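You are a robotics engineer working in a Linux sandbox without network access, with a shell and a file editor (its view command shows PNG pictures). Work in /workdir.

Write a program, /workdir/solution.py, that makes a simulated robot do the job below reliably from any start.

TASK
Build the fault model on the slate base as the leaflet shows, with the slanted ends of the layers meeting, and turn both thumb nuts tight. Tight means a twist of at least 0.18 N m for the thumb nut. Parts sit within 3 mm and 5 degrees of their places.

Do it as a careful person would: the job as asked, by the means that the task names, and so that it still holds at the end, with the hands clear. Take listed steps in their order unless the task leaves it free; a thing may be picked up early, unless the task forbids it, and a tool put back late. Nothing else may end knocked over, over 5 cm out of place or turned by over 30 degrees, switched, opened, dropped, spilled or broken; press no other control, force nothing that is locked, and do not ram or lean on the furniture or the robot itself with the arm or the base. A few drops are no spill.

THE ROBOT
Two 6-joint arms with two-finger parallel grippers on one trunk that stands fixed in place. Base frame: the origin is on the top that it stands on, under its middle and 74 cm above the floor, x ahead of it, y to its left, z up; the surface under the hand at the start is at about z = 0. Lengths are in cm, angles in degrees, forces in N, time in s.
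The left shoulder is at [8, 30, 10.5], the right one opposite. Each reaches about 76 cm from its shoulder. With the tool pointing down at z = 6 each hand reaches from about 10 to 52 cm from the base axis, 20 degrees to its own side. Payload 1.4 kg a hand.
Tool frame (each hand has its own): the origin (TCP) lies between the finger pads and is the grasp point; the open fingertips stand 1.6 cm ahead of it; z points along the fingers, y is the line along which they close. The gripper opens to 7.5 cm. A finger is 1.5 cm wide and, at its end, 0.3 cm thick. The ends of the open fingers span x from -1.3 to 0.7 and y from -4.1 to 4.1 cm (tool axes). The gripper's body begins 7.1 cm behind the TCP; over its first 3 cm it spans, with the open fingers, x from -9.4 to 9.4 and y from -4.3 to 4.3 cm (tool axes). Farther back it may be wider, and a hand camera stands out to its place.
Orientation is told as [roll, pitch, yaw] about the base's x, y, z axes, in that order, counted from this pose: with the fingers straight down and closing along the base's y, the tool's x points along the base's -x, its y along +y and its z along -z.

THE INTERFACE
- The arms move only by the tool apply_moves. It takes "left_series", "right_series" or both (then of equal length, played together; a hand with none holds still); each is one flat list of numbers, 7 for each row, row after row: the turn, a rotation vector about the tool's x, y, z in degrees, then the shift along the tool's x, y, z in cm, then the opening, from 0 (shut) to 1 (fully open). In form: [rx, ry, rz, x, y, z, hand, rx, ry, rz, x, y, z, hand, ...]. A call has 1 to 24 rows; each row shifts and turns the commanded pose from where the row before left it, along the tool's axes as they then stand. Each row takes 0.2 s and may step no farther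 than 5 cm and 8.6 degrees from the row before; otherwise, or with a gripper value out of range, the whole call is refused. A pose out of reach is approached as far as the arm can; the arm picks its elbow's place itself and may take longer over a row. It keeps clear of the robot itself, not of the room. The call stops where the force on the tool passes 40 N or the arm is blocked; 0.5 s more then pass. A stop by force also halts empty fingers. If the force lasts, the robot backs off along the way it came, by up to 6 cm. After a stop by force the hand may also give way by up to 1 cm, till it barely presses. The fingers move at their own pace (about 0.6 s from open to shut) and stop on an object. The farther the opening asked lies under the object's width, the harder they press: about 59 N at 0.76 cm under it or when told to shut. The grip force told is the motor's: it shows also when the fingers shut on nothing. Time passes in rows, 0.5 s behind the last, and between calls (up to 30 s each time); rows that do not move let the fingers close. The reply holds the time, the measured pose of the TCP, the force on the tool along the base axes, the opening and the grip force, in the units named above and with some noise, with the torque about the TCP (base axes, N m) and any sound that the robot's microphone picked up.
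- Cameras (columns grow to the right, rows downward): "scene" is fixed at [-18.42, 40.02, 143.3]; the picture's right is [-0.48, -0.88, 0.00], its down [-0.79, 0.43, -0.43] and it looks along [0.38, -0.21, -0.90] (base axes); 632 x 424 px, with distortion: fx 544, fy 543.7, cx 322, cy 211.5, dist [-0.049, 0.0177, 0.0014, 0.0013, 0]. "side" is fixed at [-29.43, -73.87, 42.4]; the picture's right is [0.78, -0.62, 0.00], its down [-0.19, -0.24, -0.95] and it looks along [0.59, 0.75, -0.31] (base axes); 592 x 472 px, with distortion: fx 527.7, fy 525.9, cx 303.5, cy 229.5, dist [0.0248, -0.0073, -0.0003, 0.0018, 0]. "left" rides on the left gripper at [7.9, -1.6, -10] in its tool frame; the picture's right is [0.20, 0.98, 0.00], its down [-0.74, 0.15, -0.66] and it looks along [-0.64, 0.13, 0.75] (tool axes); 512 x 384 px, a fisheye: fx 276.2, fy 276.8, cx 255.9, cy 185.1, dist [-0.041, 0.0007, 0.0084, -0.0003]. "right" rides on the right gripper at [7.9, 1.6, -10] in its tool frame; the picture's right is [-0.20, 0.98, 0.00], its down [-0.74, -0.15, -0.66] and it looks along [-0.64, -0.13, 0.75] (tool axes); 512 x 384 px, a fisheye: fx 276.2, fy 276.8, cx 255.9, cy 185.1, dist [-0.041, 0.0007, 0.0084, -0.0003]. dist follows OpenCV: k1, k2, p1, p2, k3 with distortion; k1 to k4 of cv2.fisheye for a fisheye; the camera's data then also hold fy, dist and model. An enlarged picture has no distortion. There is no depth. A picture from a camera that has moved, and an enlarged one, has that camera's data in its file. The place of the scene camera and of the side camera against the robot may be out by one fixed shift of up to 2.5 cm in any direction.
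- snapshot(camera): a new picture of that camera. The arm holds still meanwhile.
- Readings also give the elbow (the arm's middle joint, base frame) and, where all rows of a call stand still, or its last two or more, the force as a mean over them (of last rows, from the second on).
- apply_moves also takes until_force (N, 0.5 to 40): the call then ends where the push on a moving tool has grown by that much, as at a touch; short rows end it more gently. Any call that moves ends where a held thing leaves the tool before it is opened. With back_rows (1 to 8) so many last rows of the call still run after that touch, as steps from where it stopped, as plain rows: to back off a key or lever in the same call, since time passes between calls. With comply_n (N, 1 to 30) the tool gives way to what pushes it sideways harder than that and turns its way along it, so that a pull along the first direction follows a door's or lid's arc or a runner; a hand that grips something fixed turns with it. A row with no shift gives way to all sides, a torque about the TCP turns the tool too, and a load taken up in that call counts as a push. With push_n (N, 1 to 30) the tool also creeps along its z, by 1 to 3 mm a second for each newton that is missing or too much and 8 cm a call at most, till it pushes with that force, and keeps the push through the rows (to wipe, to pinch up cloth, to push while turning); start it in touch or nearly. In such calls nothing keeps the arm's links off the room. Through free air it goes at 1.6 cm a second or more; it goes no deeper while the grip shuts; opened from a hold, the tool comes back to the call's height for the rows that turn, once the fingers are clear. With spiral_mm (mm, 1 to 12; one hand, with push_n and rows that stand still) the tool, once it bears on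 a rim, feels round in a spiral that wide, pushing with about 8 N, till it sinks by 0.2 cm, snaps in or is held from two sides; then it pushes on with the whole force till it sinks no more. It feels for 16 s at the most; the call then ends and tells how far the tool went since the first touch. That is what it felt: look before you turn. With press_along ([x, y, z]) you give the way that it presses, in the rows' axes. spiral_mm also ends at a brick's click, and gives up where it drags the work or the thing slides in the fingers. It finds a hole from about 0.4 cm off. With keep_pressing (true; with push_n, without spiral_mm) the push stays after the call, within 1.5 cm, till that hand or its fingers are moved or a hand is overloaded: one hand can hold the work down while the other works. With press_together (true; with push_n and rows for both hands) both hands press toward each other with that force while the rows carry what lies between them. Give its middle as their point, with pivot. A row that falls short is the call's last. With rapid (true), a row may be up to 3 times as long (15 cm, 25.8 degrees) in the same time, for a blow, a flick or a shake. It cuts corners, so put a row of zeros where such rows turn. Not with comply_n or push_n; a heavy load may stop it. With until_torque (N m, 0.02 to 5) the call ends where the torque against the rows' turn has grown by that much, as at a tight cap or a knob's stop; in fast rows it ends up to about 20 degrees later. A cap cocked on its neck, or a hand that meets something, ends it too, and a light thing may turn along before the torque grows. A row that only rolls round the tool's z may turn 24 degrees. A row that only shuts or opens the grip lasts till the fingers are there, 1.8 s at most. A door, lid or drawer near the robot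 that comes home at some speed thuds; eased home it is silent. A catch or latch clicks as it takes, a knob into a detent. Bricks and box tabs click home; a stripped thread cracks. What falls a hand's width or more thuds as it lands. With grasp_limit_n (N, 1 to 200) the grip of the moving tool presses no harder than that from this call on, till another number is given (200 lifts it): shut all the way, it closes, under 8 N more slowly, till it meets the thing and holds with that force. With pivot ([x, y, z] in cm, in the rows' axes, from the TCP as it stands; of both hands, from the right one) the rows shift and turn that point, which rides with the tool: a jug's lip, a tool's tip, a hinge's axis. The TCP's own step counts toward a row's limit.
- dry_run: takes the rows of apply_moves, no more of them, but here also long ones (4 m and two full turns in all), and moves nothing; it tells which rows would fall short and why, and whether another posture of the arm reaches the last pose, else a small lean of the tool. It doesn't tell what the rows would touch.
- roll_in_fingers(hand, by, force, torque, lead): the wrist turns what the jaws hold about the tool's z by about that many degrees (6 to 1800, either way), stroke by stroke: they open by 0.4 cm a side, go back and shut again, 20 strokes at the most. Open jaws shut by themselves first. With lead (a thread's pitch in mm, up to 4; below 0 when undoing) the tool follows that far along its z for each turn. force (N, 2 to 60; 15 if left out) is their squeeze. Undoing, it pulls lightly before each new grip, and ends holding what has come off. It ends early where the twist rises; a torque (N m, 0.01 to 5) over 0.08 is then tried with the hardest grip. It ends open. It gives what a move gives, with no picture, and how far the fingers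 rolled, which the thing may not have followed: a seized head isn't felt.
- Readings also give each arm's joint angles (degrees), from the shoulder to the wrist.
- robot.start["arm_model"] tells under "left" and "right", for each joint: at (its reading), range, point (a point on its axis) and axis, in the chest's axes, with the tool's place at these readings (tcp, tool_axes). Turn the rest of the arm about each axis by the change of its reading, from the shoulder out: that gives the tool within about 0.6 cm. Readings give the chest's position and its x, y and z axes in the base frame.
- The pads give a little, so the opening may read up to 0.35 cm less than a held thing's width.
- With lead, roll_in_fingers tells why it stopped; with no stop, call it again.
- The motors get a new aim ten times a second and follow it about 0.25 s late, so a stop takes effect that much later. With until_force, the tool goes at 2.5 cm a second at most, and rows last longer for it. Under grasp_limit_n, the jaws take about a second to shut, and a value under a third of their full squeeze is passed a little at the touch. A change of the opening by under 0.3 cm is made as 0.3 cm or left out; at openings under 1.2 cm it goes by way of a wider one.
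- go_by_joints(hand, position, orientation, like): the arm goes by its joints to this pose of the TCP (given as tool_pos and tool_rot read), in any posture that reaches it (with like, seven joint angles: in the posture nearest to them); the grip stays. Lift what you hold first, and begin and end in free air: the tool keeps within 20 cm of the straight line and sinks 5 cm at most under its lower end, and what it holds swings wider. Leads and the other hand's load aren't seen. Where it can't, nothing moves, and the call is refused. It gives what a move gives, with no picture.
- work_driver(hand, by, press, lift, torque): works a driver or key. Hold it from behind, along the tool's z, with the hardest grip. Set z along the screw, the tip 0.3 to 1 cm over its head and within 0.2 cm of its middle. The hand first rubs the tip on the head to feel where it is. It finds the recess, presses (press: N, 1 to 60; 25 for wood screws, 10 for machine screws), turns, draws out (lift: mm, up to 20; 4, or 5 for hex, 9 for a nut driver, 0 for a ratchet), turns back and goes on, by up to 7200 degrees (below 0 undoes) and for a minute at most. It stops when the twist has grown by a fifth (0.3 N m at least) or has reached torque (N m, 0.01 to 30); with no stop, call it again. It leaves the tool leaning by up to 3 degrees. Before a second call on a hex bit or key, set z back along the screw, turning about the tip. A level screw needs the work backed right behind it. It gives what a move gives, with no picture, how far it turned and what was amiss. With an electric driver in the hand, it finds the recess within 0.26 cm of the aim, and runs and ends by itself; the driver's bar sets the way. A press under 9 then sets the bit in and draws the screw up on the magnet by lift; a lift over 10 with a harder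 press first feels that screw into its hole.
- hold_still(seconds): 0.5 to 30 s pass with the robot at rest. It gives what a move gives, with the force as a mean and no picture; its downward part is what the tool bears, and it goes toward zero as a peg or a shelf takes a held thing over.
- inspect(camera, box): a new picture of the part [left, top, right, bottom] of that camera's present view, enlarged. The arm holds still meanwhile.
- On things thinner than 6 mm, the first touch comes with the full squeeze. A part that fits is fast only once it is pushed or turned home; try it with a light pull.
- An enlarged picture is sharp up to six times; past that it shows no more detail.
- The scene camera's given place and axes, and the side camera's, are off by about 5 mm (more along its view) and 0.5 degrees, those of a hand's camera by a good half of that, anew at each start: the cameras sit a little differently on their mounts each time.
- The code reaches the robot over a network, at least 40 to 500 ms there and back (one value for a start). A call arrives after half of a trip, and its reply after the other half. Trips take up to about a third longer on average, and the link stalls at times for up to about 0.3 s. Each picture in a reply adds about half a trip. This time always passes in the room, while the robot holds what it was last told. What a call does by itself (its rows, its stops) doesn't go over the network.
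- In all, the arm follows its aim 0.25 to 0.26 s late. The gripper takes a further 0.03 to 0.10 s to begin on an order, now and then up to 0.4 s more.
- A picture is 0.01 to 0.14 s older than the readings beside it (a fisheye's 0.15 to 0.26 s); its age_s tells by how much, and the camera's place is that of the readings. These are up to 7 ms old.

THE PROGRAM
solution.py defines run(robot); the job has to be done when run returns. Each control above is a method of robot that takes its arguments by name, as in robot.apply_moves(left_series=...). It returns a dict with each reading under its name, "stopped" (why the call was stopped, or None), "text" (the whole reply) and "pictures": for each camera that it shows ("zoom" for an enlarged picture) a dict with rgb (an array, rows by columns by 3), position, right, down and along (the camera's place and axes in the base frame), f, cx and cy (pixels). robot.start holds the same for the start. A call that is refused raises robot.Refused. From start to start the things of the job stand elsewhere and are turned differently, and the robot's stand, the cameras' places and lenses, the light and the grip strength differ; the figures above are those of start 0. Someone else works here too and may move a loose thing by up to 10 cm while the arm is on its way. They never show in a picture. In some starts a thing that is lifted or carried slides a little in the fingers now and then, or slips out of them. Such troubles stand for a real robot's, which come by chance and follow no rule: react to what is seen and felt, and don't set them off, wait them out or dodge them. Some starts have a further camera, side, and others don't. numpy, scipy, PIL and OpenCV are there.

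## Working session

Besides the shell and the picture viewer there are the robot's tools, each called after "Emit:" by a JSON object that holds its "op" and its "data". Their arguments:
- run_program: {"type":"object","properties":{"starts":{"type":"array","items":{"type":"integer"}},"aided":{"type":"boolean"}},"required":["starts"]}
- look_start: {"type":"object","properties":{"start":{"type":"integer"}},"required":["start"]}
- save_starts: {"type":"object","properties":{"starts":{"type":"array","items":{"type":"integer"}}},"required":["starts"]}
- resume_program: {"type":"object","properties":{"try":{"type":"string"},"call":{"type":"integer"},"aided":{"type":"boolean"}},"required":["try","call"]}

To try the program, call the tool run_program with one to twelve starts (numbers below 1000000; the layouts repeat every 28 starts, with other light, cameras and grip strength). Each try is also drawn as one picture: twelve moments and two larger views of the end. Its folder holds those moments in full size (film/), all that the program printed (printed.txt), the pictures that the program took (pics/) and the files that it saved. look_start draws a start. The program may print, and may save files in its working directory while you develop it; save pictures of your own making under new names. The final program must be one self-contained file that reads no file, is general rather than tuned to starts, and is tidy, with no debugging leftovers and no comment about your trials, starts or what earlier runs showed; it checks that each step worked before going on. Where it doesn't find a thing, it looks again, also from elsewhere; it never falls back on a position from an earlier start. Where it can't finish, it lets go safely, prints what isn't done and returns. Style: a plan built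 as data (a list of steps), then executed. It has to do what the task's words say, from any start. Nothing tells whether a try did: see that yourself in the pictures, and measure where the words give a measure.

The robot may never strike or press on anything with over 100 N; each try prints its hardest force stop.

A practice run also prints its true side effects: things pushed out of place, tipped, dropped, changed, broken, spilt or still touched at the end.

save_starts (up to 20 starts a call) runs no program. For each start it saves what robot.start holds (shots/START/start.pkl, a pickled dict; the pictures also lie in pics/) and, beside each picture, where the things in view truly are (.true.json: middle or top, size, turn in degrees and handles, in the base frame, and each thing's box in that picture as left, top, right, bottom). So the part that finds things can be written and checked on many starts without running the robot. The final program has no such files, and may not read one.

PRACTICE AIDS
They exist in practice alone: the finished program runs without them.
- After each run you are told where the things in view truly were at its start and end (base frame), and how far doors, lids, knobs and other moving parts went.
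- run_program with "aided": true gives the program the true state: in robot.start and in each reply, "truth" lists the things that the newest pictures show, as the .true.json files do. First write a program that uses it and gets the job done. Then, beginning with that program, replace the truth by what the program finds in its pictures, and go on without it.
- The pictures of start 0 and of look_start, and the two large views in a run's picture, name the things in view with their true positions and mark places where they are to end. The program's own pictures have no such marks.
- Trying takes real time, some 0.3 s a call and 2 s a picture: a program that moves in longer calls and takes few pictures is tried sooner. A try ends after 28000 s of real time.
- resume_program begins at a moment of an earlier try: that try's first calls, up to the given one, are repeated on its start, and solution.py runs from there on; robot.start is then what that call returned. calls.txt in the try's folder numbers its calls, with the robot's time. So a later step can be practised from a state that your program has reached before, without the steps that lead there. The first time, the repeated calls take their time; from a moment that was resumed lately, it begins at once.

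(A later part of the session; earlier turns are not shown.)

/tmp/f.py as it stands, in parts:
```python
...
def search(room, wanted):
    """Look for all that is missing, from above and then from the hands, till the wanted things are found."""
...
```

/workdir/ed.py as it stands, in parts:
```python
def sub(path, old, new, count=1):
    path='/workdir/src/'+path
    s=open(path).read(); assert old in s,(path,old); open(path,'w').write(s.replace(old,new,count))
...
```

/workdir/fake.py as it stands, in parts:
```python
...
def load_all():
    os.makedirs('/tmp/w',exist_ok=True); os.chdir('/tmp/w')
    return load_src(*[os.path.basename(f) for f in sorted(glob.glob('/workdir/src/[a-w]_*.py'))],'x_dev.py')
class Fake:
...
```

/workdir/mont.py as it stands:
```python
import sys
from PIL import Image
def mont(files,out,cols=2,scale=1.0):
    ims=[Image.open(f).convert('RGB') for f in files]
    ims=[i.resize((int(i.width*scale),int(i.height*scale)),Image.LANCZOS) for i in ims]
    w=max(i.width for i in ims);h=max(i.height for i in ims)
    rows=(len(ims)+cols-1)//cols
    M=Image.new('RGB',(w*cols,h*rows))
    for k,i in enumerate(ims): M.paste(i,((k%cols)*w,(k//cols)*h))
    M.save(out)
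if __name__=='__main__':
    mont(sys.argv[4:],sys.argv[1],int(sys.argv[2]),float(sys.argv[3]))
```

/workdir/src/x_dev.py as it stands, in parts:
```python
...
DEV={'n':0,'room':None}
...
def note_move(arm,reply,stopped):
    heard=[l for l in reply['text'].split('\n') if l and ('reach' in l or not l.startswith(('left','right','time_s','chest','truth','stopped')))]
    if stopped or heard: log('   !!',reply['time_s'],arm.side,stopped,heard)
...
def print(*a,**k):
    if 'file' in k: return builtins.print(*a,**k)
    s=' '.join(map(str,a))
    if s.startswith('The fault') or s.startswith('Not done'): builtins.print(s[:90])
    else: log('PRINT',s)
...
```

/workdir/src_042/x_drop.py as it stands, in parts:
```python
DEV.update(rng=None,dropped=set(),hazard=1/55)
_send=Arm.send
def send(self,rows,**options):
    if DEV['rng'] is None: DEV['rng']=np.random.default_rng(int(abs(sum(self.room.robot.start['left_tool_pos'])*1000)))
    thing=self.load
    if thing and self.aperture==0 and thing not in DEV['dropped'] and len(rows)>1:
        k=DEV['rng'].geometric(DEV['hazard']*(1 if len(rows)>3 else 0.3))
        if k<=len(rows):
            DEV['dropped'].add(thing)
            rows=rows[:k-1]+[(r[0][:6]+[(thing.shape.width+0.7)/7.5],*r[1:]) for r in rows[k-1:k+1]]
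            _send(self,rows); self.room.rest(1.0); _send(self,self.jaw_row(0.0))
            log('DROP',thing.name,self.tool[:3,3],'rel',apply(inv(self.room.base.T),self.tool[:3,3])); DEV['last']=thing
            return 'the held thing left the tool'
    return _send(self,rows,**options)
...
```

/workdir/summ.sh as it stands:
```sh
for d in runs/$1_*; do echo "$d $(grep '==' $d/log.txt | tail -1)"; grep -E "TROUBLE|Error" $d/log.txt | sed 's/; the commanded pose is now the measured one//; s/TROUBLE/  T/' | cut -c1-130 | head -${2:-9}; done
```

Emit:
{"op": "run_program", "data": {"starts": [208,209,210,211,212,213,214,215,216,217,218,219]}}

```text
start 208: the program ran to its end; ended at 1661 s after 1040 calls; force stops 0; side effects: none; picture: runs/045_start208/film.png
truly, at the start (base frame, cm): slate base middle [38.9, 6.8, 6.7], turned -89.0 degrees; pink layer middle [36.3, 33.6, 1.2], turned -85.0 degrees; red layer middle [24.4, -39.0, 0.8], turned 41.0 degrees; black layer middle [60.0, 43.9, 0.7], turned -56.0 degrees; blue layer middle [34.4, -25.6, 0.8], turned -91.0 degrees; cream layer middle [18.7, 43.0, 1.0], turned -42.0 degrees; green layer middle [27.3, -11.8, 0.7], turned 178.0 degrees; red layer middle [24.3, 12.9, 0.8], turned 102.0 degrees; black layer middle [46.3, 43.5, 0.7], turned 111.0 degrees; blue layer middle [13.1, -11.6, 0.8], turned 129.0 degrees; cream layer middle [25.0, 27.2, 1.0], turned -69.0 degrees; yellow layer middle [53.1, -17.9, 1.2], turned 161.0 degrees; green layer middle [7.4, 13.3, 0.7], turned 46.0 degrees; thumb nut middle [42.7, 29.8, 0.7], turned 20.0 degrees; thumb nut middle [27.1, -1.5, 0.7], turned 87.0 degrees; leaflet middle [64.5, 12.3, 13.3], turned -83.0 degrees
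truly, at the end (base frame, cm): slate base middle [38.8, 6.8, 6.7], turned -89.0 degrees; pink layer middle [38.7, 10.9, 3.4], turned -90.0 degrees; red layer middle [38.8, 11.5, 5.4], turned -89.0 degrees; black layer middle [38.7, 11.8, 6.8], turned -89.0 degrees; blue layer middle [38.8, 12.1, 8.3], turned -90.0 degrees; cream layer middle [38.8, 12.5, 10.1], turned -90.0 degrees; green layer middle [38.7, 13.0, 11.7], turned -89.0 degrees; red layer middle [38.9, 0.7, 3.0], turned -89.0 degrees; black layer middle [38.8, 1.0, 4.4], turned -89.0 degrees; blue layer middle [38.9, 1.3, 5.9], turned -89.0 degrees; cream layer middle [38.9, 1.8, 7.7], turned -89.0 degrees; yellow layer middle [38.8, 2.3, 9.9], turned -89.0 degrees; green layer middle [38.8, 2.7, 11.7], turned -87.0 degrees; thumb nut middle [38.8, 12.0, 13.1], turned 1.0 degrees; thumb nut middle [38.9, 1.6, 13.1], turned 128.0 degrees
The fault model is built and both thumb nuts are tight.

start 209: the program ran to its end; ended at 1556 s after 966 calls; force stops 0; side effects: none; picture: runs/045_start209/film.png
truly, at the start (base frame, cm): slate base middle [37.5, -0.8, 6.7], turned -84.0 degrees; pink layer middle [24.2, 21.0, 1.2], turned -67.0 degrees; red layer middle [23.2, -43.2, 0.8], turned -112.0 degrees; black layer middle [47.3, 42.6, 0.7], turned 7.0 degrees; blue layer middle [19.8, -10.1, 0.8], turned 51.0 degrees; cream layer middle [17.9, 40.3, 1.0], turned -140.0 degrees; green layer middle [39.3, -41.4, 0.7], turned 90.0 degrees; red layer middle [36.0, -23.6, 0.8], turned 62.0 degrees; black layer middle [36.1, 46.3, 0.7], turned 89.0 degrees; blue layer middle [53.0, -36.5, 0.8], turned 75.0 degrees; cream layer middle [42.3, 18.8, 1.0], turned 18.0 degrees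; yellow layer middle [49.2, -20.9, 1.2], turned -87.0 degrees; green layer middle [49.3, 29.1, 0.7], turned 175.0 degrees; thumb nut middle [20.3, 8.6, 0.7], turned -5.0 degrees; thumb nut middle [25.9, 4.7, 0.7], turned 43.0 degrees; leaflet middle [64.2, -1.0, 13.3], turned -86.0 degrees
truly, at the end (base frame, cm): slate base middle [37.5, -0.8, 6.7], turned -84.0 degrees; pink layer middle [37.0, 3.3, 3.4], turned -84.0 degrees; red layer middle [37.0, 3.9, 5.4], turned -84.0 degrees; black layer middle [37.0, 4.3, 6.8], turned -84.0 degrees; blue layer middle [36.9, 4.6, 8.3], turned -84.0 degrees; cream layer middle [36.9, 4.9, 10.1], turned -85.0 degrees; green layer middle [36.9, 5.4, 11.7], turned -82.0 degrees; red layer middle [38.1, -6.9, 3.0], turned -84.0 degrees; black layer middle [38.1, -6.6, 4.4], turned -84.0 degrees; blue layer middle [38.1, -6.2, 5.9], turned -84.0 degrees; cream layer middle [38.0, -5.8, 7.7], turned -83.0 degrees; yellow layer middle [38.0, -5.1, 9.9], turned -84.0 degrees; green layer middle [37.9, -4.9, 11.7], turned -84.0 degrees; thumb nut middle [36.9, 4.4, 13.1], turned 31.0 degrees; thumb nut middle [38.0, -6.0, 13.1], turned 16.0 degrees; plaster spine middle [27.6, 78.3, 3.0], turned -84.0 degrees
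The fault model is built and both thumb nuts are tight.

start 210: the program ran to its end; ended at 1931 s after 1014 calls; force stops 0; side effects: none; picture: runs/045_start210/film.png
truly, at the start (base frame, cm): slate base middle [39.6, 7.1, 6.7], turned -78.0 degrees; pink layer middle [51.1, 51.7, 1.2], turned -48.0 degrees; red layer middle [33.1, -28.2, 0.8], turned -113.0 degrees; black layer middle [27.2, 53.1, 0.7], turned -171.0 degrees; blue layer middle [16.2, -27.1, 0.8], turned -110.0 degrees; cream layer middle [14.7, 47.6, 1.0], turned -62.0 degrees; green layer middle [16.3, -8.0, 0.7], turned 157.0 degrees; red layer middle [43.6, -19.5, 0.8], turned 46.0 degrees; black layer middle [28.3, 41.3, 0.7], turned 140.0 degrees; blue layer middle [49.0, -38.9, 0.8], turned -53.0 degrees; cream layer middle [19.4, 29.5, 1.0], turned 13.0 degrees; yellow layer middle [57.9, -21.5, 1.2], turned 131.0 degrees; green layer middle [38.0, 29.3, 0.7], turned 28.0 degrees; thumb nut middle [16.2, 14.4, 0.7], turned 85.0 degrees; thumb nut middle [20.2, -0.1, 0.7], turned -10.0 degrees; leaflet middle [61.9, 16.0, 13.3], turned -80.0 degrees
truly, at the end (base frame, cm): slate base middle [39.6, 7.1, 6.7], turned -78.0 degrees; pink layer middle [38.8, 11.1, 3.4], turned -78.0 degrees; red layer middle [38.6, 11.7, 5.4], turned -79.0 degrees; black layer middle [38.6, 12.1, 6.8], turned -79.0 degrees; blue layer middle [38.6, 12.3, 8.3], turned -78.0 degrees; cream layer middle [38.4, 12.7, 10.1], turned -79.0 degrees; green layer middle [38.4, 13.2, 11.7], turned -79.0 degrees; red layer middle [40.9, 1.1, 3.0], turned -79.0 degrees; black layer middle [40.7, 1.3, 4.4], turned -78.0 degrees; blue layer middle [40.7, 1.7, 5.9], turned -79.0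 degrees; cream layer middle [40.6, 2.2, 7.7], turned -78.0 degrees; yellow layer middle [40.6, 2.8, 9.9], turned -79.0 degrees; green layer middle [40.4, 3.0, 11.7], turned -78.0 degrees; thumb nut middle [38.6, 12.2, 13.1], turned 110.0 degrees; thumb nut middle [40.7, 2.0, 13.1], turned 40.0 degrees; plaster spine middle [29.8, 84.8, 3.0], turned -86.0 degrees
The fault model is built and both thumb nuts are tight.

start 211: the program ran to its end; ended at 1538 s after 897 calls; force stops 0; side effects: none; picture: runs/045_start211/film.png
truly, at the start (base frame, cm): slate base middle [34.9, 5.8, 6.7], turned -86.0 degrees; pink layer middle [18.3, 8.2, 1.2], turned -106.0 degrees; red layer middle [23.6, -34.9, 0.8], turned 62.0 degrees; black layer middle [36.2, 56.3, 0.7], turned 41.0 degrees; blue layer middle [15.8, -19.6, 0.8], turned -74.0 degrees; cream layer middle [43.7, 26.5, 1.0], turned 169.0 degrees; green layer middle [46.0, -31.2, 0.7], turned 10.0 degrees; red layer middle [35.6, -14.4, 0.8], turned 178.0 degrees; black layer middle [7.4, 10.8, 0.7], turned 176.0 degrees; blue layer middle [35.7, -23.3, 0.8], turned -2.0 degrees; cream layer middle [33.0, 30.4, 1.0], turned 86.0 degrees; yellow layer middle [53.2, -19.5, 1.2], turned -14.0 degrees; green layer middle [24.3, 44.8, 0.7], turned -103.0 degrees; thumb nut middle [26.3, 27.2, 0.7], turned 23.0 degrees; thumb nut middle [15.5, -3.9, 0.7], turned 95.0 degrees; leaflet middle [62.3, 8.8, 13.3], turned -89.0 degrees
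truly, at the end (base frame, cm): slate base middle [34.9, 5.8, 6.7], turned -86.0 degrees; pink layer middle [34.7, 9.9, 3.4], turned -86.0 degrees; red layer middle [34.6, 10.5, 5.4], turned -87.0 degrees; black layer middle [34.6, 10.8, 6.8], turned -86.0 degrees; blue layer middle [34.6, 11.2, 8.3], turned -87.0 degrees; cream layer middle [34.6, 11.5, 10.1], turned -87.0 degrees; green layer middle [34.6, 12.0, 11.7], turned -87.0 degrees; red layer middle [35.3, -0.3, 3.0], turned -87.0 degrees; black layer middle [35.2, -0.1, 4.4], turned -86.0 degrees; blue layer middle [35.2, 0.3, 5.9], turned -87.0 degrees; cream layer middle [35.2, 0.8, 7.7], turned -86.0 degrees; yellow layer middle [35.2, 1.4, 9.9], turned -86.0 degrees; green layer middle [35.2, 1.7, 11.7], turned -86.0 degrees; thumb nut middle [34.6, 11.0, 13.1], turned -9.0 degrees; thumb nut middle [35.2, 0.6, 13.1], turned 159.0 degrees; plaster spine middle [28.5, 85.3, 3.0], turned -86.0 degrees
The fault model is built and both thumb nuts are tight.

start 212: the program ran to its end; ended at 1615 s after 931 calls; force stops 0; side effects: none; picture: runs/045_start212/film.png
truly, at the start (base frame, cm): slate base middle [36.2, 15.3, 6.7], turned -90.0 degrees; pink layer middle [18.8, 45.3, 1.2], turned 103.0 degrees; red layer middle [28.8, -10.4, 0.8], turned 166.0 degrees; black layer middle [53.8, 54.2, 0.7], turned 154.0 degrees; blue layer middle [14.4, 3.4, 0.8], turned -94.0 degrees; cream layer middle [28.3, 52.6, 1.0], turned -104.0 degrees; green layer middle [27.4, -26.9, 0.7], turned -59.0 degrees; red layer middle [6.3, -14.0, 0.8], turned -95.0 degrees; black layer middle [35.9, 49.6, 0.7], turned 91.0 degrees; blue layer middle [42.2, -9.5, 0.8], turned 159.0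 degrees; cream layer middle [29.7, 37.5, 1.0], turned -179.0 degrees; yellow layer middle [47.6, -31.3, 1.2], turned -89.0 degrees; green layer middle [52.7, 39.3, 0.7], turned 179.0 degrees; thumb nut middle [23.3, 22.4, 0.7], turned -156.0 degrees; thumb nut middle [14.0, 19.7, 0.7], turned -17.0 degrees; plaster spine middle [38.8, 92.3, 3.0], turned -94.0 degrees
truly, at the end (base frame, cm): slate base middle [36.2, 15.3, 6.7], turned -91.0 degrees; pink layer middle [36.2, 19.4, 3.4], turned -91.0 degrees; red layer middle [36.3, 19.9, 5.4], turned -91.0 degrees; black layer middle [36.2, 20.3, 6.8], turned -91.0 degrees; blue layer middle [36.1, 20.5, 8.3], turned -91.0 degrees; cream layer middle [36.3, 20.9, 10.1], turned -91.0 degrees; green layer middle [36.2, 21.5, 11.7], turned -90.0 degrees; red layer middle [36.1, 9.1, 3.0], turned -90.0 degrees; black layer middle [36.2, 9.4, 4.4], turned -91.0 degrees; blue layer middle [36.1, 9.8, 5.9], turned -90.0 degrees; cream layer middle [36.2, 10.3, 7.7], turned -90.0 degrees; yellow layer middle [36.2, 10.8, 9.9], turned -90.0 degrees; green layer middle [36.1, 11.1, 11.7], turned -90.0 degrees; thumb nut middle [36.1, 10.1, 13.1], turned -88.0 degrees; thumb nut middle [36.2, 20.5, 13.1], turned 43.0 degrees
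The fault model is built and both thumb nuts are tight.

start 213: the program ran to its end; ended at 1574 s after 1041 calls; force stops 0; side effects: none; picture: runs/045_start213/film.png
truly, at the start (base frame, cm): slate base middle [33.0, 14.9, 6.7], turned -97.0 degrees; pink layer middle [32.6, 41.4, 1.2], turned -107.0 degrees; red layer middle [16.7, -1.6, 0.8], turned 71.0 degrees; black layer middle [48.9, 58.7, 0.7], turned -16.0 degrees; blue layer middle [17.4, 24.1, 0.8], turned 76.0 degrees; cream layer middle [21.6, 41.3, 1.0], turned -170.0 degrees; green layer middle [32.5, -19.7, 0.7], turned 138.0 degrees; red layer middle [29.0, -6.5, 0.8], turned 108.0 degrees; black layer middle [26.2, 64.2, 0.7], turned -169.0 degrees; blue layer middle [19.3, -20.0, 0.8], turned -105.0 degrees; cream layer middle [54.5, 49.4, 1.0], turned 177.0 degrees; yellow layer middle [44.7, 9.3, 1.2], turned 89.0 degrees; green layer middle [42.7, 42.0, 0.7], turned -93.0 degrees; thumb nut middle [48.1, 30.2, 0.7], turned -137.0 degrees; thumb nut middle [39.5, -7.1, 0.7], turned 105.0 degrees
truly, at the end (base frame, cm): slate base middle [33.0, 14.9, 6.7], turned -97.0 degrees; pink layer middle [33.4, 19.0, 3.4], turned -98.0 degrees; red layer middle [33.5, 19.6, 5.4], turned -97.0 degrees; black layer middle [33.6, 19.9, 6.8], turned -98.0 degrees; blue layer middle [33.6, 20.3, 8.3], turned -98.0 degrees; cream layer middle [33.7, 20.5, 10.1], turned -97.0 degrees; green layer middle [33.7, 21.1, 11.7], turned -97.0 degrees; red layer middle [32.1, 8.8, 3.0], turned -97.0 degrees; black layer middle [32.2, 9.1, 4.4], turned -97.0 degrees; blue layer middle [32.2, 9.5, 5.9], turned -96.0 degrees; cream layer middle [32.4, 10.0, 7.7], turned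 -97.0 degrees; yellow layer middle [32.4, 10.6, 9.9], turned -97.0 degrees; green layer middle [32.5, 10.8, 11.7], turned -98.0 degrees; thumb nut middle [33.6, 20.1, 13.1], turned -149.0 degrees; thumb nut middle [32.3, 9.8, 13.1], turned 140.0 degrees
The fault model is built and both thumb nuts are tight.

start 214: the program ran to its end; ended at 1831 s after 984 calls; force stops 0; side effects: none; picture: runs/045_start214/film.png
truly, at the start (base frame, cm): slate base middle [35.1, -15.4, 6.7], turned -90.0 degrees; pink layer middle [16.6, 16.1, 1.2], turned 85.0 degrees; red layer middle [6.3, -46.5, 0.8], turned 81.0 degrees; black layer middle [35.3, 18.8, 0.7], turned 162.0 degrees; blue layer middle [24.3, -42.2, 0.8], turned 155.0 degrees; cream layer middle [36.4, 29.3, 1.0], turned 146.0 degrees; green layer middle [38.9, -36.2, 0.7], turned -117.0 degrees; red layer middle [43.8, -47.2, 0.8], turned -14.0 degrees; black layer middle [52.2, 17.5, 0.7], turned 162.0 degrees; blue layer middle [35.9, -57.3, 0.8], turned 24.0 degrees; cream layer middle [14.4, -4.4, 1.0], turned -113.0 degrees; yellow layer middle [20.0, -26.9, 1.2], turned 104.0 degrees; green layer middle [38.0, 6.6, 0.7], turned 142.0 degrees; thumb nut middle [24.6, -7.2, 0.7], turned -23.0 degrees; thumb nut middle [35.2, -44.5, 0.7], turned -71.0 degrees; plaster spine middle [31.7, 63.6, 3.0], turned -90.0 degrees
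truly, at the end (base frame, cm): slate base middle [35.1, -15.4, 6.7], turned -90.0 degrees; pink layer middle [35.0, -11.3, 3.4], turned -91.0 degrees; red layer middle [35.1, -10.8, 5.4], turned -90.0 degrees; black layer middle [35.1, -10.4, 6.8], turned -90.0 degrees; blue layer middle [35.1, -10.1, 8.3], turned -90.0 degrees; cream layer middle [35.0, -9.7, 10.1], turned -90.0 degrees; green layer middle [35.1, -9.2, 11.7], turned -90.0 degrees; red layer middle [35.1, -21.6, 3.0], turned -90.0 degrees; black layer middle [35.0, -21.3, 4.4], turned -90.0 degrees; blue layer middle [35.1, -20.9, 5.9], turned -91.0 degrees; cream layer middle [35.1, -20.5, 7.7], turned -89.0 degrees; yellow layer middle [35.0, -19.8, 9.9], turned -90.0 degrees; green layer middle [35.1, -19.6, 11.7], turned -90.0 degrees; thumb nut middle [35.1, -10.2, 13.1], turned -26.0 degrees; thumb nut middle [35.1, -20.6, 13.1], turned 9.0 degrees; plaster spine middle [31.7, 63.6, 3.0], turned -90.0 degrees
The fault model is built and both thumb nuts are tight.

start 215: the program ran to its end; ended at 1735 s after 909 calls; force stops 0; side effects: none; picture: runs/045_start215/film.png
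truly, at the start (base frame, cm): slate base middle [36.8, -3.1, 6.7], turned -85.0 degrees; pink layer middle [29.1, 20.2, 1.2], turned -94.0 degrees; red layer middle [18.9, -45.5, 0.8], turned -103.0 degrees; black layer middle [50.5, 29.8, 0.7], turned 99.0 degrees; blue layer middle [23.3, -32.1, 0.8], turned -163.0 degrees; cream layer middle [40.3, 48.1, 1.0], turned -48.0 degrees; green layer middle [42.7, -27.9, 0.7], turned 113.0 degrees; red layer middle [21.2, -5.8, 0.8], turned -76.0 degrees; black layer middle [52.1, 45.6, 0.7], turned -52.0 degrees; blue layer middle [57.0, -33.6, 0.8], turned -113.0 degrees; cream layer middle [18.2, 24.4, 1.0], turned -85.0 degrees; yellow layer middle [40.1, -41.2, 1.2], turned -75.0 degrees; green layer middle [41.8, 23.3, 0.7], turned -96.0 degrees; thumb nut middle [25.9, -14.8, 0.7], turned -174.0 degrees; thumb nut middle [49.3, 7.4, 0.7], turned -7.0 degrees; leaflet middle [63.7, -0.4, 13.3], turned -90.0 degrees
truly, at the end (base frame, cm): slate base middle [36.7, -3.0, 6.7], turned -85.0 degrees; pink layer middle [36.4, 1.0, 3.4], turned -85.0 degrees; red layer middle [36.4, 1.6, 5.4], turned -85.0 degrees; black layer middle [36.3, 2.0, 6.8], turned -85.0 degrees; blue layer middle [36.3, 2.3, 8.3], turned -86.0 degrees; cream layer middle [36.3, 2.7, 10.1], turned -85.0 degrees; green layer middle [36.2, 3.2, 11.7], turned -86.0 degrees; red layer middle [37.3, -9.2, 3.0], turned -86.0 degrees; black layer middle [37.2, -8.9, 4.4], turned -85.0 degrees; blue layer middle [37.2, -8.4, 5.9], turned -85.0 degrees; cream layer middle [37.2, -8.0, 7.7], turned -85.0 degrees; yellow layer middle [37.1, -7.5, 9.9], turned -85.0 degrees; green layer middle [37.0, -7.1, 11.7], turned -86.0 degrees; thumb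 nut middle [37.2, -8.2, 13.1], turned -131.0 degrees; thumb nut middle [36.3, 2.1, 13.1], turned -23.0 degrees
The fault model is built and both thumb nuts are tight.

start 216: the program ran to its end; ended at 1473 s after 947 calls; force stops 0; side effects: none; picture: runs/045_start216/film.png
truly, at the start (base frame, cm): slate base middle [34.0, 9.9, 6.7], turned -87.0 degrees; pink layer middle [19.3, 25.0, 1.2], turned 102.0 degrees; red layer middle [20.0, -25.8, 0.8], turned 157.0 degrees; black layer middle [19.0, 42.0, 0.7], turned 118.0 degrees; blue layer middle [17.6, -4.6, 0.8], turned 166.0 degrees; cream layer middle [17.1, 57.7, 1.0], turned 137.0 degrees; green layer middle [54.6, -33.1, 0.7], turned 6.0 degrees; red layer middle [63.2, -23.3, 0.8], turned -63.0 degrees; black layer middle [36.0, 50.6, 0.7], turned -125.0 degrees; blue layer middle [25.6, -38.5, 0.8], turned 108.0 degrees; cream layer middle [38.3, 28.1, 1.0], turned 172.0 degrees; yellow layer middle [45.5, -11.2, 1.2], turned -92.0 degrees; green layer middle [58.9, 42.2, 0.7], turned 176.0 degrees; thumb nut middle [21.9, 4.2, 0.7], turned -157.0 degrees; thumb nut middle [50.4, 19.5, 0.7], turned -102.0 degrees; leaflet middle [64.2, 8.6, 13.3], turned -91.0 degrees
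truly, at the end (base frame, cm): slate base middle [34.0, 9.9, 6.7], turned -87.0 degrees; pink layer middle [33.7, 13.9, 3.4], turned -87.0 degrees; red layer middle [33.7, 14.6, 5.4], turned -87.0 degrees; black layer middle [33.7, 14.9, 6.8], turned -87.0 degrees; blue layer middle [33.7, 15.2, 8.3], turned -87.0 degrees; cream layer middle [33.6, 15.6, 10.1], turned -87.0 degrees; green layer middle [33.6, 16.1, 11.7], turned -87.0 degrees; red layer middle [34.3, 3.7, 3.0], turned -86.0 degrees; black layer middle [34.3, 4.1, 4.4], turned -87.0 degrees; blue layer middle [34.3, 4.5, 5.9], turned -86.0 degrees; cream layer middle [34.3, 4.9, 7.7], turned -86.0 degrees; yellow layer middle [34.3, 5.5, 9.9], turned -86.0 degrees; green layer middle [34.2, 5.7, 11.7], turned -85.0 degrees; thumb nut middle [33.7, 15.0, 13.1], turned -146.0 degrees; thumb nut middle [34.3, 4.7, 13.1], turned -81.0 degrees
The fault model is built and both thumb nuts are tight.

start 217: the program ran to its end; ended at 2134 s after 1145 calls; force stops 0; side effects: none; picture: runs/045_start217/film.png
truly, at the start (base frame, cm): slate base middle [40.3, -11.6, 6.7], turned 106.0 degrees; pink layer middle [28.5, 13.4, 1.2], turned 64.0 degrees; red layer middle [49.9, -53.0, 0.8], turned 22.0 degrees; black layer middle [49.8, 23.0, 0.7], turned 144.0 degrees; blue layer middle [22.6, -10.8, 0.8], turned -7.0 degrees; cream layer middle [16.2, 22.9, 1.0], turned 87.0 degrees; green layer middle [14.7, -44.6, 0.7], turned 162.0 degrees; red layer middle [25.2, -22.5, 0.8], turned -7.0 degrees; black layer middle [33.3, 32.8, 0.7], turned 94.0 degrees; blue layer middle [34.6, -46.8, 0.8], turned -79.0 degrees; cream layer middle [14.4, 8.4, 1.0], turned -28.0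 degrees; yellow layer middle [45.3, -40.5, 1.2], turned 95.0 degrees; green layer middle [37.7, 16.4, 0.7], turned -84.0 degrees; thumb nut middle [21.8, -32.3, 0.7], turned 42.0 degrees; thumb nut middle [13.4, -21.3, 0.7], turned 8.0 degrees; leaflet middle [61.5, -8.6, 13.3], turned -83.0 degrees
truly, at the end (base frame, cm): slate base middle [40.3, -11.6, 6.7], turned 106.0 degrees; pink layer middle [41.3, -15.5, 3.4], turned 106.0 degrees; red layer middle [41.6, -16.1, 5.4], turned 106.0 degrees; black layer middle [41.6, -16.5, 6.8], turned 106.0 degrees; blue layer middle [41.8, -16.7, 8.3], turned 106.0 degrees; cream layer middle [41.8, -17.1, 10.1], turned 106.0 degrees; green layer middle [42.0, -17.6, 11.7], turned 106.0 degrees; red layer middle [38.6, -5.6, 3.0], turned 106.0 degrees; black layer middle [38.7, -5.9, 4.4], turned 106.0 degrees; blue layer middle [38.8, -6.3, 5.9], turned 106.0 degrees; cream layer middle [39.0, -6.8, 7.7], turned 106.0 degrees; yellow layer middle [39.1, -7.3, 9.9], turned 105.0 degrees; green layer middle [39.2, -7.5, 11.7], turned 106.0 degrees; thumb nut middle [41.7, -16.6, 13.1], turned 133.0 degrees; thumb nut middle [38.9, -6.5, 13.1], turned 16.0 degrees; plaster spine middle [23.9, 67.2, 3.0], turned -83.0 degrees
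The fault model is built and both thumb nuts are tight.

start 218: the program ran to its end; ended at 1723 s after 1109 calls; force stops 1, the hardest at 40 N; side effects: none; picture: runs/045_start218/film.png
truly, at the start (base frame, cm): slate base middle [46.7, -0.1, 6.7], turned 88.0 degrees; pink layer middle [35.6, 15.1, 1.2], turned -95.0 degrees; red layer middle [21.1, -47.0, 0.8], turned -80.0 degrees; black layer middle [36.9, 46.5, 0.7], turned 48.0 degrees; blue layer middle [18.2, -33.4, 0.8], turned 80.0 degrees; cream layer middle [15.5, 17.0, 1.0], turned 160.0 degrees; green layer middle [45.0, -37.5, 0.7], turned -179.0 degrees; red layer middle [11.2, -10.1, 0.8], turned 20.0 degrees; black layer middle [19.4, 29.9, 0.7], turned 153.0 degrees; blue layer middle [33.4, -31.9, 0.8], turned -134.0 degrees; cream layer middle [33.7, 26.1, 1.0], turned -179.0 degrees; yellow layer middle [32.7, -14.9, 1.2], turned 50.0 degrees; green layer middle [52.8, 32.4, 0.7], turned -83.0 degrees; thumb nut middle [44.7, -23.5, 0.7], turned 158.0 degrees; thumb nut middle [23.0, -1.3, 0.7], turned 124.0 degrees; leaflet middle [64.8, -5.0, 13.3], turned -91.0 degrees
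truly, at the end (base frame, cm): slate base middle [46.7, -0.1, 6.7], turned 88.0 degrees; pink layer middle [46.5, -4.2, 3.4], turned 88.0 degrees; red layer middle [46.6, -4.8, 5.4], turned 88.0 degrees; black layer middle [46.5, -5.2, 6.8], turned 88.0 degrees; blue layer middle [46.5, -5.5, 8.3], turned 88.0 degrees; cream layer middle [46.6, -5.9, 10.1], turned 88.0 degrees; green layer middle [46.6, -6.3, 11.7], turned 89.0 degrees; red layer middle [46.9, 6.0, 3.0], turned 89.0 degrees; black layer middle [46.8, 5.7, 4.4], turned 88.0 degrees; blue layer middle [46.8, 5.4, 5.9], turned 88.0 degrees; cream layer middle [46.8, 4.9, 7.7], turned 89.0 degrees; yellow layer middle [46.8, 4.3, 9.9], turned 89.0 degrees; green layer middle [46.8, 4.1, 11.7], turned 89.0 degrees; thumb nut middle [46.9, 5.1, 13.1], turned -163.0 degrees; thumb nut middle [46.6, -5.3, 13.1], turned 60.0 degrees; plaster spine middle [37.8, 78.0, 3.0], turned -91.0 degrees
The fault model is built and both thumb nuts are tight.

start 219: the program ran to its end; ended at 1695 s after 975 calls; force stops 0; side effects: none; picture: runs/045_start219/film.png
truly, at the start (base frame, cm): slate base middle [35.3, 5.4, 6.7], turned -88.0 degrees; pink layer middle [39.5, 25.6, 1.2], turned -18.0 degrees; red layer middle [23.5, -38.6, 0.8], turned -74.0 degrees; black layer middle [20.9, 50.2, 0.7], turned 172.0 degrees; blue layer middle [25.6, -18.2, 0.8], turned 84.0 degrees; cream layer middle [45.8, 40.7, 1.0], turned 85.0 degrees; green layer middle [36.5, -24.4, 0.7], turned 90.0 degrees; red layer middle [35.1, -13.3, 0.8], turned 0.0 degrees; black layer middle [30.9, 40.5, 0.7], turned 53.0 degrees; blue layer middle [11.2, -9.9, 0.8], turned -108.0 degrees; cream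 layer middle [15.3, 8.1, 1.0], turned 163.0 degrees; yellow layer middle [55.4, -32.0, 1.2], turned 60.0 degrees; green layer middle [46.0, 9.6, 0.7], turned -82.0 degrees; thumb nut middle [24.6, 11.8, 0.7], turned -44.0 degrees; thumb nut middle [25.2, -4.6, 0.7], turned 33.0 degrees; leaflet middle [61.3, 12.0, 13.3], turned -85.0 degrees
truly, at the end (base frame, cm): slate base middle [35.3, 5.4, 6.7], turned -88.0 degrees; pink layer middle [35.0, 9.5, 3.4], turned -88.0 degrees; red layer middle [35.0, 10.1, 5.4], turned -88.0 degrees; black layer middle [35.1, 10.4, 6.8], turned -88.0 degrees; blue layer middle [35.0, 10.8, 8.3], turned -88.0 degrees; cream layer middle [35.0, 11.2, 10.1], turned -88.0 degrees; green layer middle [35.0, 11.6, 11.7], turned -88.0 degrees; red layer middle [35.5, -0.6, 3.0], turned -87.0 degrees; black layer middle [35.5, -0.4, 4.4], turned -87.0 degrees; blue layer middle [35.5, -0.1, 5.9], turned -87.0 degrees; cream layer middle [35.5, 0.4, 7.7], turned -87.0 degrees; yellow layer middle [35.4, 1.0, 9.9], turned -88.0 degrees; green layer middle [35.4, 1.4, 11.7], turned -87.0 degrees; thumb nut middle [35.0, 10.6, 13.1], turned -59.0 degrees; thumb nut middle [35.5, 0.2, 13.1], turned 48.0 degrees; plaster spine middle [31.1, 83.2, 3.0], turned -88.0 degrees
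The fault model is built and both thumb nuts are tight.
```

```bash
cd /workdir; chmod +x *.sh; rm -rf src_045; cp -r src src_045; ./summ.sh 045 12 | cut -c1-120; grep -h "raised by" runs/045*/log.txt | awk '$4>0{printf "%s ",$4}'; echo; grep -h "anchor" runs/045*/log.txt | python3 -c "
import sys,re,numpy as np
np.set_printoptions(precision=2,suppress=True)
v=[]
for l in sys.stdin:
    if 'refused' in l: print(l[:200]); continue
    v.append([float(l.split()[2])]+[float(x) for x in re.search(r'\[(.*)\]',l)[1].split()])
v=np.abs(v); print(len(v),v.mean(0),v.max(0))"; grep -h "   miss " runs/045*/log.txt | cut -c1-150 | head -5; grep -h "      round" runs/045*/log.txt | awk '{print $2-$3}' | sort -g | head -12 | tr '\n' ' '
```

```text
runs/045_start208 == take the hands clear 0 1650.5 real 3992
  T 321.1 the left arm was stopped: stopped in row 4 (left hand): the held thing left the tool
  T 358.2 the left black layer is not as it seemed
  T 684.3 the left arm was stopped: stopped in row 11 (left hand): the held thing left the tool
runs/045_start209 == take the hands clear 0 1545.4 real 4014
  T 232.2 something is in the way of the left hand
runs/045_start210 == take the hands clear 0 1921.4 real 4249
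  T 468.4 the left blue layer is not as it seemed
  T 676.8 the left green layer is not as it seemed
runs/045_start211 == take the hands clear 0 1529.5 real 3477
runs/045_start212 == take the hands clear 0 1605.3 real 3617
runs/045_start213 == take the hands clear 0 1566.5 real 3602
runs/045_start214 == take the hands clear 0 1820.7 real 3919
  T 727.5 something is in the way of the right hand
runs/045_start215 == take the hands clear 0 1725.2 real 3875
  T 637.3 the right arm was stopped: stopped in row 4 (right hand): the held thing left the tool
  T 936.2 the right cream layer lies badly in the fingers
runs/045_start216 == take the hands clear 0 1463.7 real 3657
  T 208.8 the right arm was stopped: stopped in row 4 (right hand): the held thing left the tool
  T 510.7 the left green layer is not as it seemed
  T 1260.2 the left arm was stopped: stopped in row 4 (left hand): the held thing left the tool
runs/045_start217 == take the hands clear 0 2125.5 real 4955
  T 202.9 the left pink layer is not as it seemed
  T 401.4 the left arm was stopped: stopped in row 4 (left hand): the held thing left the tool
  T 730.8 the left cream layer doesn't go onto its rods
  T 1616.0 the right arm was stopped: stopped in row 4 (right hand): the held thing left the tool
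runs/045_start218 == take the hands clear 0 1713.0 real 4306
  T 1431.8 something is in the way of the left hand
runs/045_start219 == take the hands clear 0 1685.4 real 3873
  T 309.4 the left black layer is not as it seemed

67 [1.06 0.08 0.06 0.23 0.04 0.04 0.05] [2.1  0.38 0.3  0.85 0.17 0.27 0.21]
   miss right [ 0.71 -0.64  0.06] [35.17 -0.71 14.43] [ 44.23  31.5  -31.1   -9.89  17.01  58.83] [ 44.07  31.86 -31.6   -9.56  17.34  58.87] [-3.1, -
0.08 0.09 0.1 0.1 0.1 0.11 0.12 0.13 0.13 0.13 0.13 0.14 
```

```bash
cd /workdir && f(){ grep -v "^saved\|^PRINT\|twin\|round\|base local\|anchor" runs/045_start$1/log.txt | grep -B$3 -A$4 "TROUBLE $2" | cut -c1-210; echo; }; f 209 232.2 7 3; f 214 727.5 6 3; f 218 1431.8 7 5; f 215 936.2 4 8; f 217 730.8 24 5 | grep -v "fit .* slate"
```

```text
      fit 39 right right red layer 0.92 115
      fit 39 right right blue layer 0.91 28
      fit 39 right right yellow layer 0.93 110
      fit 40 left left red layer 0.88 135
      fit 40 left left green layer 0.81 88
      fit 40 left right red layer 0.9 142
      fit 40 left right blue layer 0.8 47
TROUBLE 232.2 something is in the way of the left hand
== put the left red layer on its rods 1 233.3 real 379
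   missing []
      fit 41 left left red layer 0.88 145

== put the left green layer on its rods 0 702.4 real 975
  bring left green layer right final 4.0 8.0 [ 38.49 -36.41   0.65] 63 -> [ 21.73 -15.65] 138
      fit 68 right left green layer 0.91 122
      fit 68 right right red layer 0.97 63
      fit 68 right right blue layer 0.89 31
      fit 68 right right yellow layer 0.97 80
TROUBLE 727.5 something is in the way of the right hand
== put the left green layer on its rods 1 728.8 real 1002
    gone left green layer 2.7195902e-05
    candidate green layer 1.0 [ 32.8 -36. ] 60

   !! 1426.2 left None ['stops so far: 1, the hardest at 40 N']
   !! 1427.2 left None ['stops so far: 1, the hardest at 40 N']
   !! 1428.1 left None ['stops so far: 1, the hardest at 40 N']
   !! 1429.0 left None ['stops so far: 1, the hardest at 40 N']
   !! 1430.0 left None ['stops so far: 1, the hardest at 40 N']
   !! 1430.9 left None ['stops so far: 1, the hardest at 40 N']
   !! 1431.8 left None ['stops so far: 1, the hardest at 40 N']
TROUBLE 1431.8 something is in the way of the left hand
== screw the right thumb nut tight 1 1433.0 real 3195
   !! 1436.3 left None ['stops so far: 1, the hardest at 40 N']
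   !! 1445.3 left None ['stops so far: 1, the hardest at 40 N']
   !! 1449.3 left None ['stops so far: 1, the hardest at 40 N']
   missing []

  bring right cream layer left final 4.0 8.0 [18.36 24.38  1.  ] -85 -> [21.02 20.76] -85
      fit 85 left right cream layer 0.94 120
      fit 85 left right green layer 0.93 104
      fit 86 left right cream layer 0.49 88
TROUBLE 936.2 the right cream layer lies badly in the fingers
== put the right cream layer on its rods 1 938.1 real 1355
      fit 87 scene right cream layer 0.87 153
    make out right cream layer [18.2 23.2  1. ] 0.96/0.87 [17.41 24.51 -0.46] 4
      fit 88 scene right cream layer 0.93 154
    make out right cream layer [16.1 26.7  1. ] 1.22/0.93 [17.78 24.12  1.01] 0
   missing []
      fit 89 left right cream layer 0.96 173
      fit 89 left right cream layer 0.88 167

      fit 77 right left cream layer 0.73 134
   feel 0.8 [0.06 0.   0.62] [1.3, -0.7, 2.5]
   feel 0.8 [0.08 0.04 0.61] [-1.2, -0.6, 1.4]
   feel 0.8 [0.11 0.   0.62] [-2.0, -2.0, 0.3]
   feel 0.8 [ 0.15 -0.03  0.6 ] [-2.9, -1.9, 0.5]
   feel 0.8 [0.15 0.02 0.59] [-3.0, -1.3, 2.0]
   feel 0.8 [0.08 0.04 0.63] [1.9, -0.2, 3.4]
      fit 78 right left cream layer 0.69 132
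   feel 0.8 [-0.09 -0.    0.53] [-1.0, -0.3, 2.1]
   feel 0.8 [-0.05 -0.    0.54] [-1.1, -0.8, 0.8]
   feel 0.8 [-0.02  0.06  0.5 ] [-1.9, -1.7, 1.2]
   feel 0.8 [0.03 0.   0.48] [-5.1, 0.8, 0.3]
   feel 0.8 [0.03 0.03 0.52] [-2.4, -1.4, 1.3]
   feel 0.8 [-0.07  0.05  0.51] [0.5, -0.3, 3.7]
      fit 79 right left cream layer 0.69 131
   feel 0.8 [-0.05  0.02  0.58] [-0.8, -0.1, 1.5]
   feel 0.8 [-0.03  0.02  0.57] [-1.6, -1.7, 2.2]
   feel 0.8 [-0.01  0.03  0.54] [-2.8, -1.0, 2.0]
   feel 0.8 [ 0.03 -0.02  0.55] [-3.2, -0.8, 2.2]
   feel 0.8 [ 0.05 -0.    0.55] [-2.8, -1.8, 3.1]
   feel 0.8 [-0.06  0.06  0.57] [-0.1, -0.8, 4.2]
TROUBLE 730.8 the left cream layer doesn't go onto its rods
== put the left cream layer on its rods 1 732.3 real 1134
    candidate slate base 0.71 [ 39.  -11.5] 96
    identify slate base 0.79/0.335
   missing []
```

```bash
cd /workdir && grep -v "None \['stops so far\|^saved\|^PRINT\|twin\|round\|base local\|anchor" runs/045_start218/log.txt | grep -B6 -A14 "40 N" | cut -c1-200 | head -40; grep "fit 7[3-9] right left cream\|in hand" runs/045_start217/log.txt | sed -n 9,18p | cut -c1-100; python3 mont.py /tmp/b.png 3 0.45 runs/045_start217/fit_07{6,7}.jpg runs/045_start209/fit_040.jpg
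```

```text
   lag [ 0.06 -0.12 -0.11] [0.3, 0.0, -0.3] left 0.5000000000000009
      fit 40 right slate base 0.74 311
      fit 40 right left pink layer 0.94 103
   seat [ 0.02  0.1   0.01 -0.15 -0.04 -0.06] 0.94 103
== put the left red layer on its rods 0 247.6 real 415
      fit 41 right left red layer 0.94 137
   !! 263.4 right stopped in row 1 (right hand): the force on the tool passed its limit at 40 N (the readings are from after the stop); the commanded pose is now the measured one ['stops so far: 1, th
      fit 42 right left red layer 0.9 129
   in hand [ 0.41  0.15 -0.75 -0.14 -0.04  0.09] opening 4.51
      fit 43 right slate base 0.78 127
      fit 43 right left red layer 0.91 129
   feel 0.8 [ 0.09  0.04 -0.28] [1.2, -0.1, 1.4]
   feel 1.8 [0.04 0.04 0.67] [1.3, -0.8, 3.7]
   feel 1.8 [0.05 0.08 0.64] [-2.3, -0.4, 2.3]
   feel 1.8 [ 0.05  0.1  -0.23] [-3.7, -1.3, -1.4]
   feel 1.8 [ 0.03  0.05 -0.55] [1.5, 0.9, 0.0]
   lag [ 0.   -0.02  0.37] [-2.0, -1.4, -1.9] left 4.346153846153847
   lag [ 0.02 -0.01  0.4 ] [3.2, 0.6, 0.1] left 2.223076923076923
   lag [-0.01 -0.03  0.11] [1.6, 0.1, 0.0] left 0.09999999999999964
      fit 44 right slate base 0.78 301
      fit 44 right left red layer 0.9 86
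--
      fit 113 right thumb nut 0.92 105
   nut seen [46.61 -4.86 12.38] thought [46.59 -4.86 12.54] 12.399999999999999
   stroke 1332.4 None -54 12.35 [-1.5, -1.9, 0.4] [-0.28, 0.11, 0.07] 2.51 54.9
   stroke 1341.2 None -54 12.35 [-1.3, -1.7, 0.0] [-0.29, 0.08, 0.04] 2.48 54.8
   stroke 1351.0 None -54 12.35 [-0.1, -1.1, -0.9] [-0.34, 0.23, 0.08] 2.47 55.5
   stroke 1360.9 None -54 12.35 [-3.7, -3.3, 0.8] [0.16, -0.12, 0.12] 2.52 55.0
   !! 1368.9 right stopped in row 7 (right hand): the torque grew by the amount asked; the commanded pose is now the measured one ['stops so far: 1, the hardest at 40 N']
     step 12.754838597825199 0.25
     step 4.754838597825199 0.32
     step -3.2451614021748014 0.33
     step -11.245161402174801 0.29
     step -19.2451614021748 0.38
   stroke 1373.8 stopped in row 7 (right hand): the torque grew by the amount asked; the commanded pose is now the measured one -19 12.35 [-2.4, -2.1, -0.1] [-0.06, -0.04, 0.38] 2.44 54.8
      fit 114 right thumb nut 0.9 105
   nut seen [46.77 -4.98 12.29] thought [46.61 -4.86 12.38] 12.399999999999999
== screw the right thumb nut tight 0 1379.8 real 3119
  bring thumb nut right final 4.0 8.0 [ 44.85 -23.28   0.98] 0 -> [ 36. -21.] 0
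      fit 115 right thumb nut 0.9 43
   in hand [ 0.16  0.08 -0.07 -0.21 -0.01  0.27] opening 4.54
      fit 77 right left cream layer 0.73 134
      fit 78 right left cream layer 0.69 132
      fit 79 right left cream layer 0.69 131
   in hand [ 0.23  0.03  0.24 -0.11 -0.03 -0.  ] opening 4.54
   in hand [-0.38 -0.02  0.02  0.28 -0.02 -0.22] opening 4.49
   in hand [ 0.16  0.14 -0.55  0.01 -0.03  0.07] opening 4.51
   in hand [-0.09  0.09  0.16  0.19  0.06  0.12] opening 4.51
   in hand [ 0.2  -0.03  1.07 -0.06 -0.08  0.04] opening 4.53
   in hand [-0.06  0.18  1.98 -0.08 -0.12  0.11] opening 4.54
```

View /tmp/b.png

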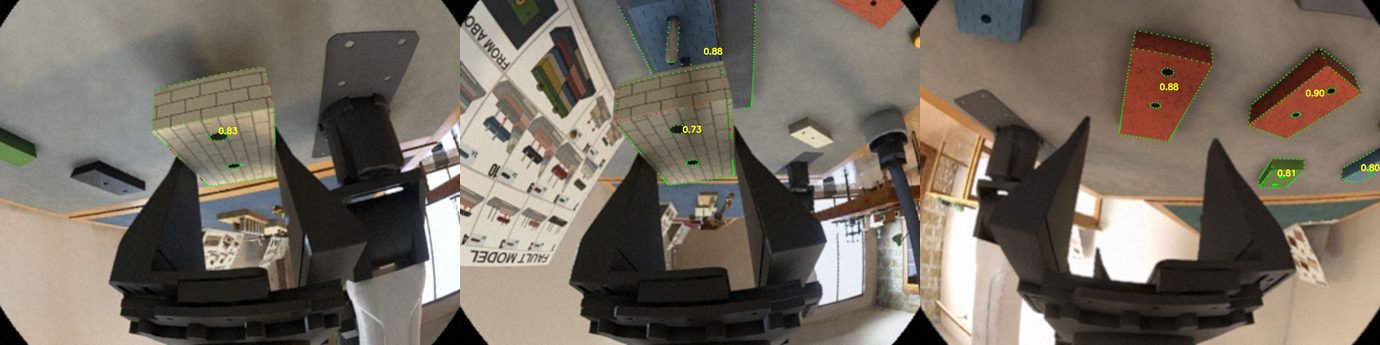

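```bash
cd /workdir && sed -i 's/hazard=1\/55/hazard=1\/110/' src/x_drop.py && python3 - <<'E'
from ed import *
sub('x_drop.py',"k=DEV['rng'].geometric(DEV['hazard']*(1 if len(rows)>3 else 0.3))","k=DEV['rng'].geometric(DEV['hazard']*(1 if len(rows)>3 else 0.3)*(4 if thing in self.room.nuts else 1))")
sub('x_dev.py',"('left','right','time_s','chest','truth','stopped')","('left','right','time_s','chest','truth','stop')")
E
./build.sh x_dev.py x_drop.py; python3 -c "import solution; print('ok')"
```

```text
ok
```

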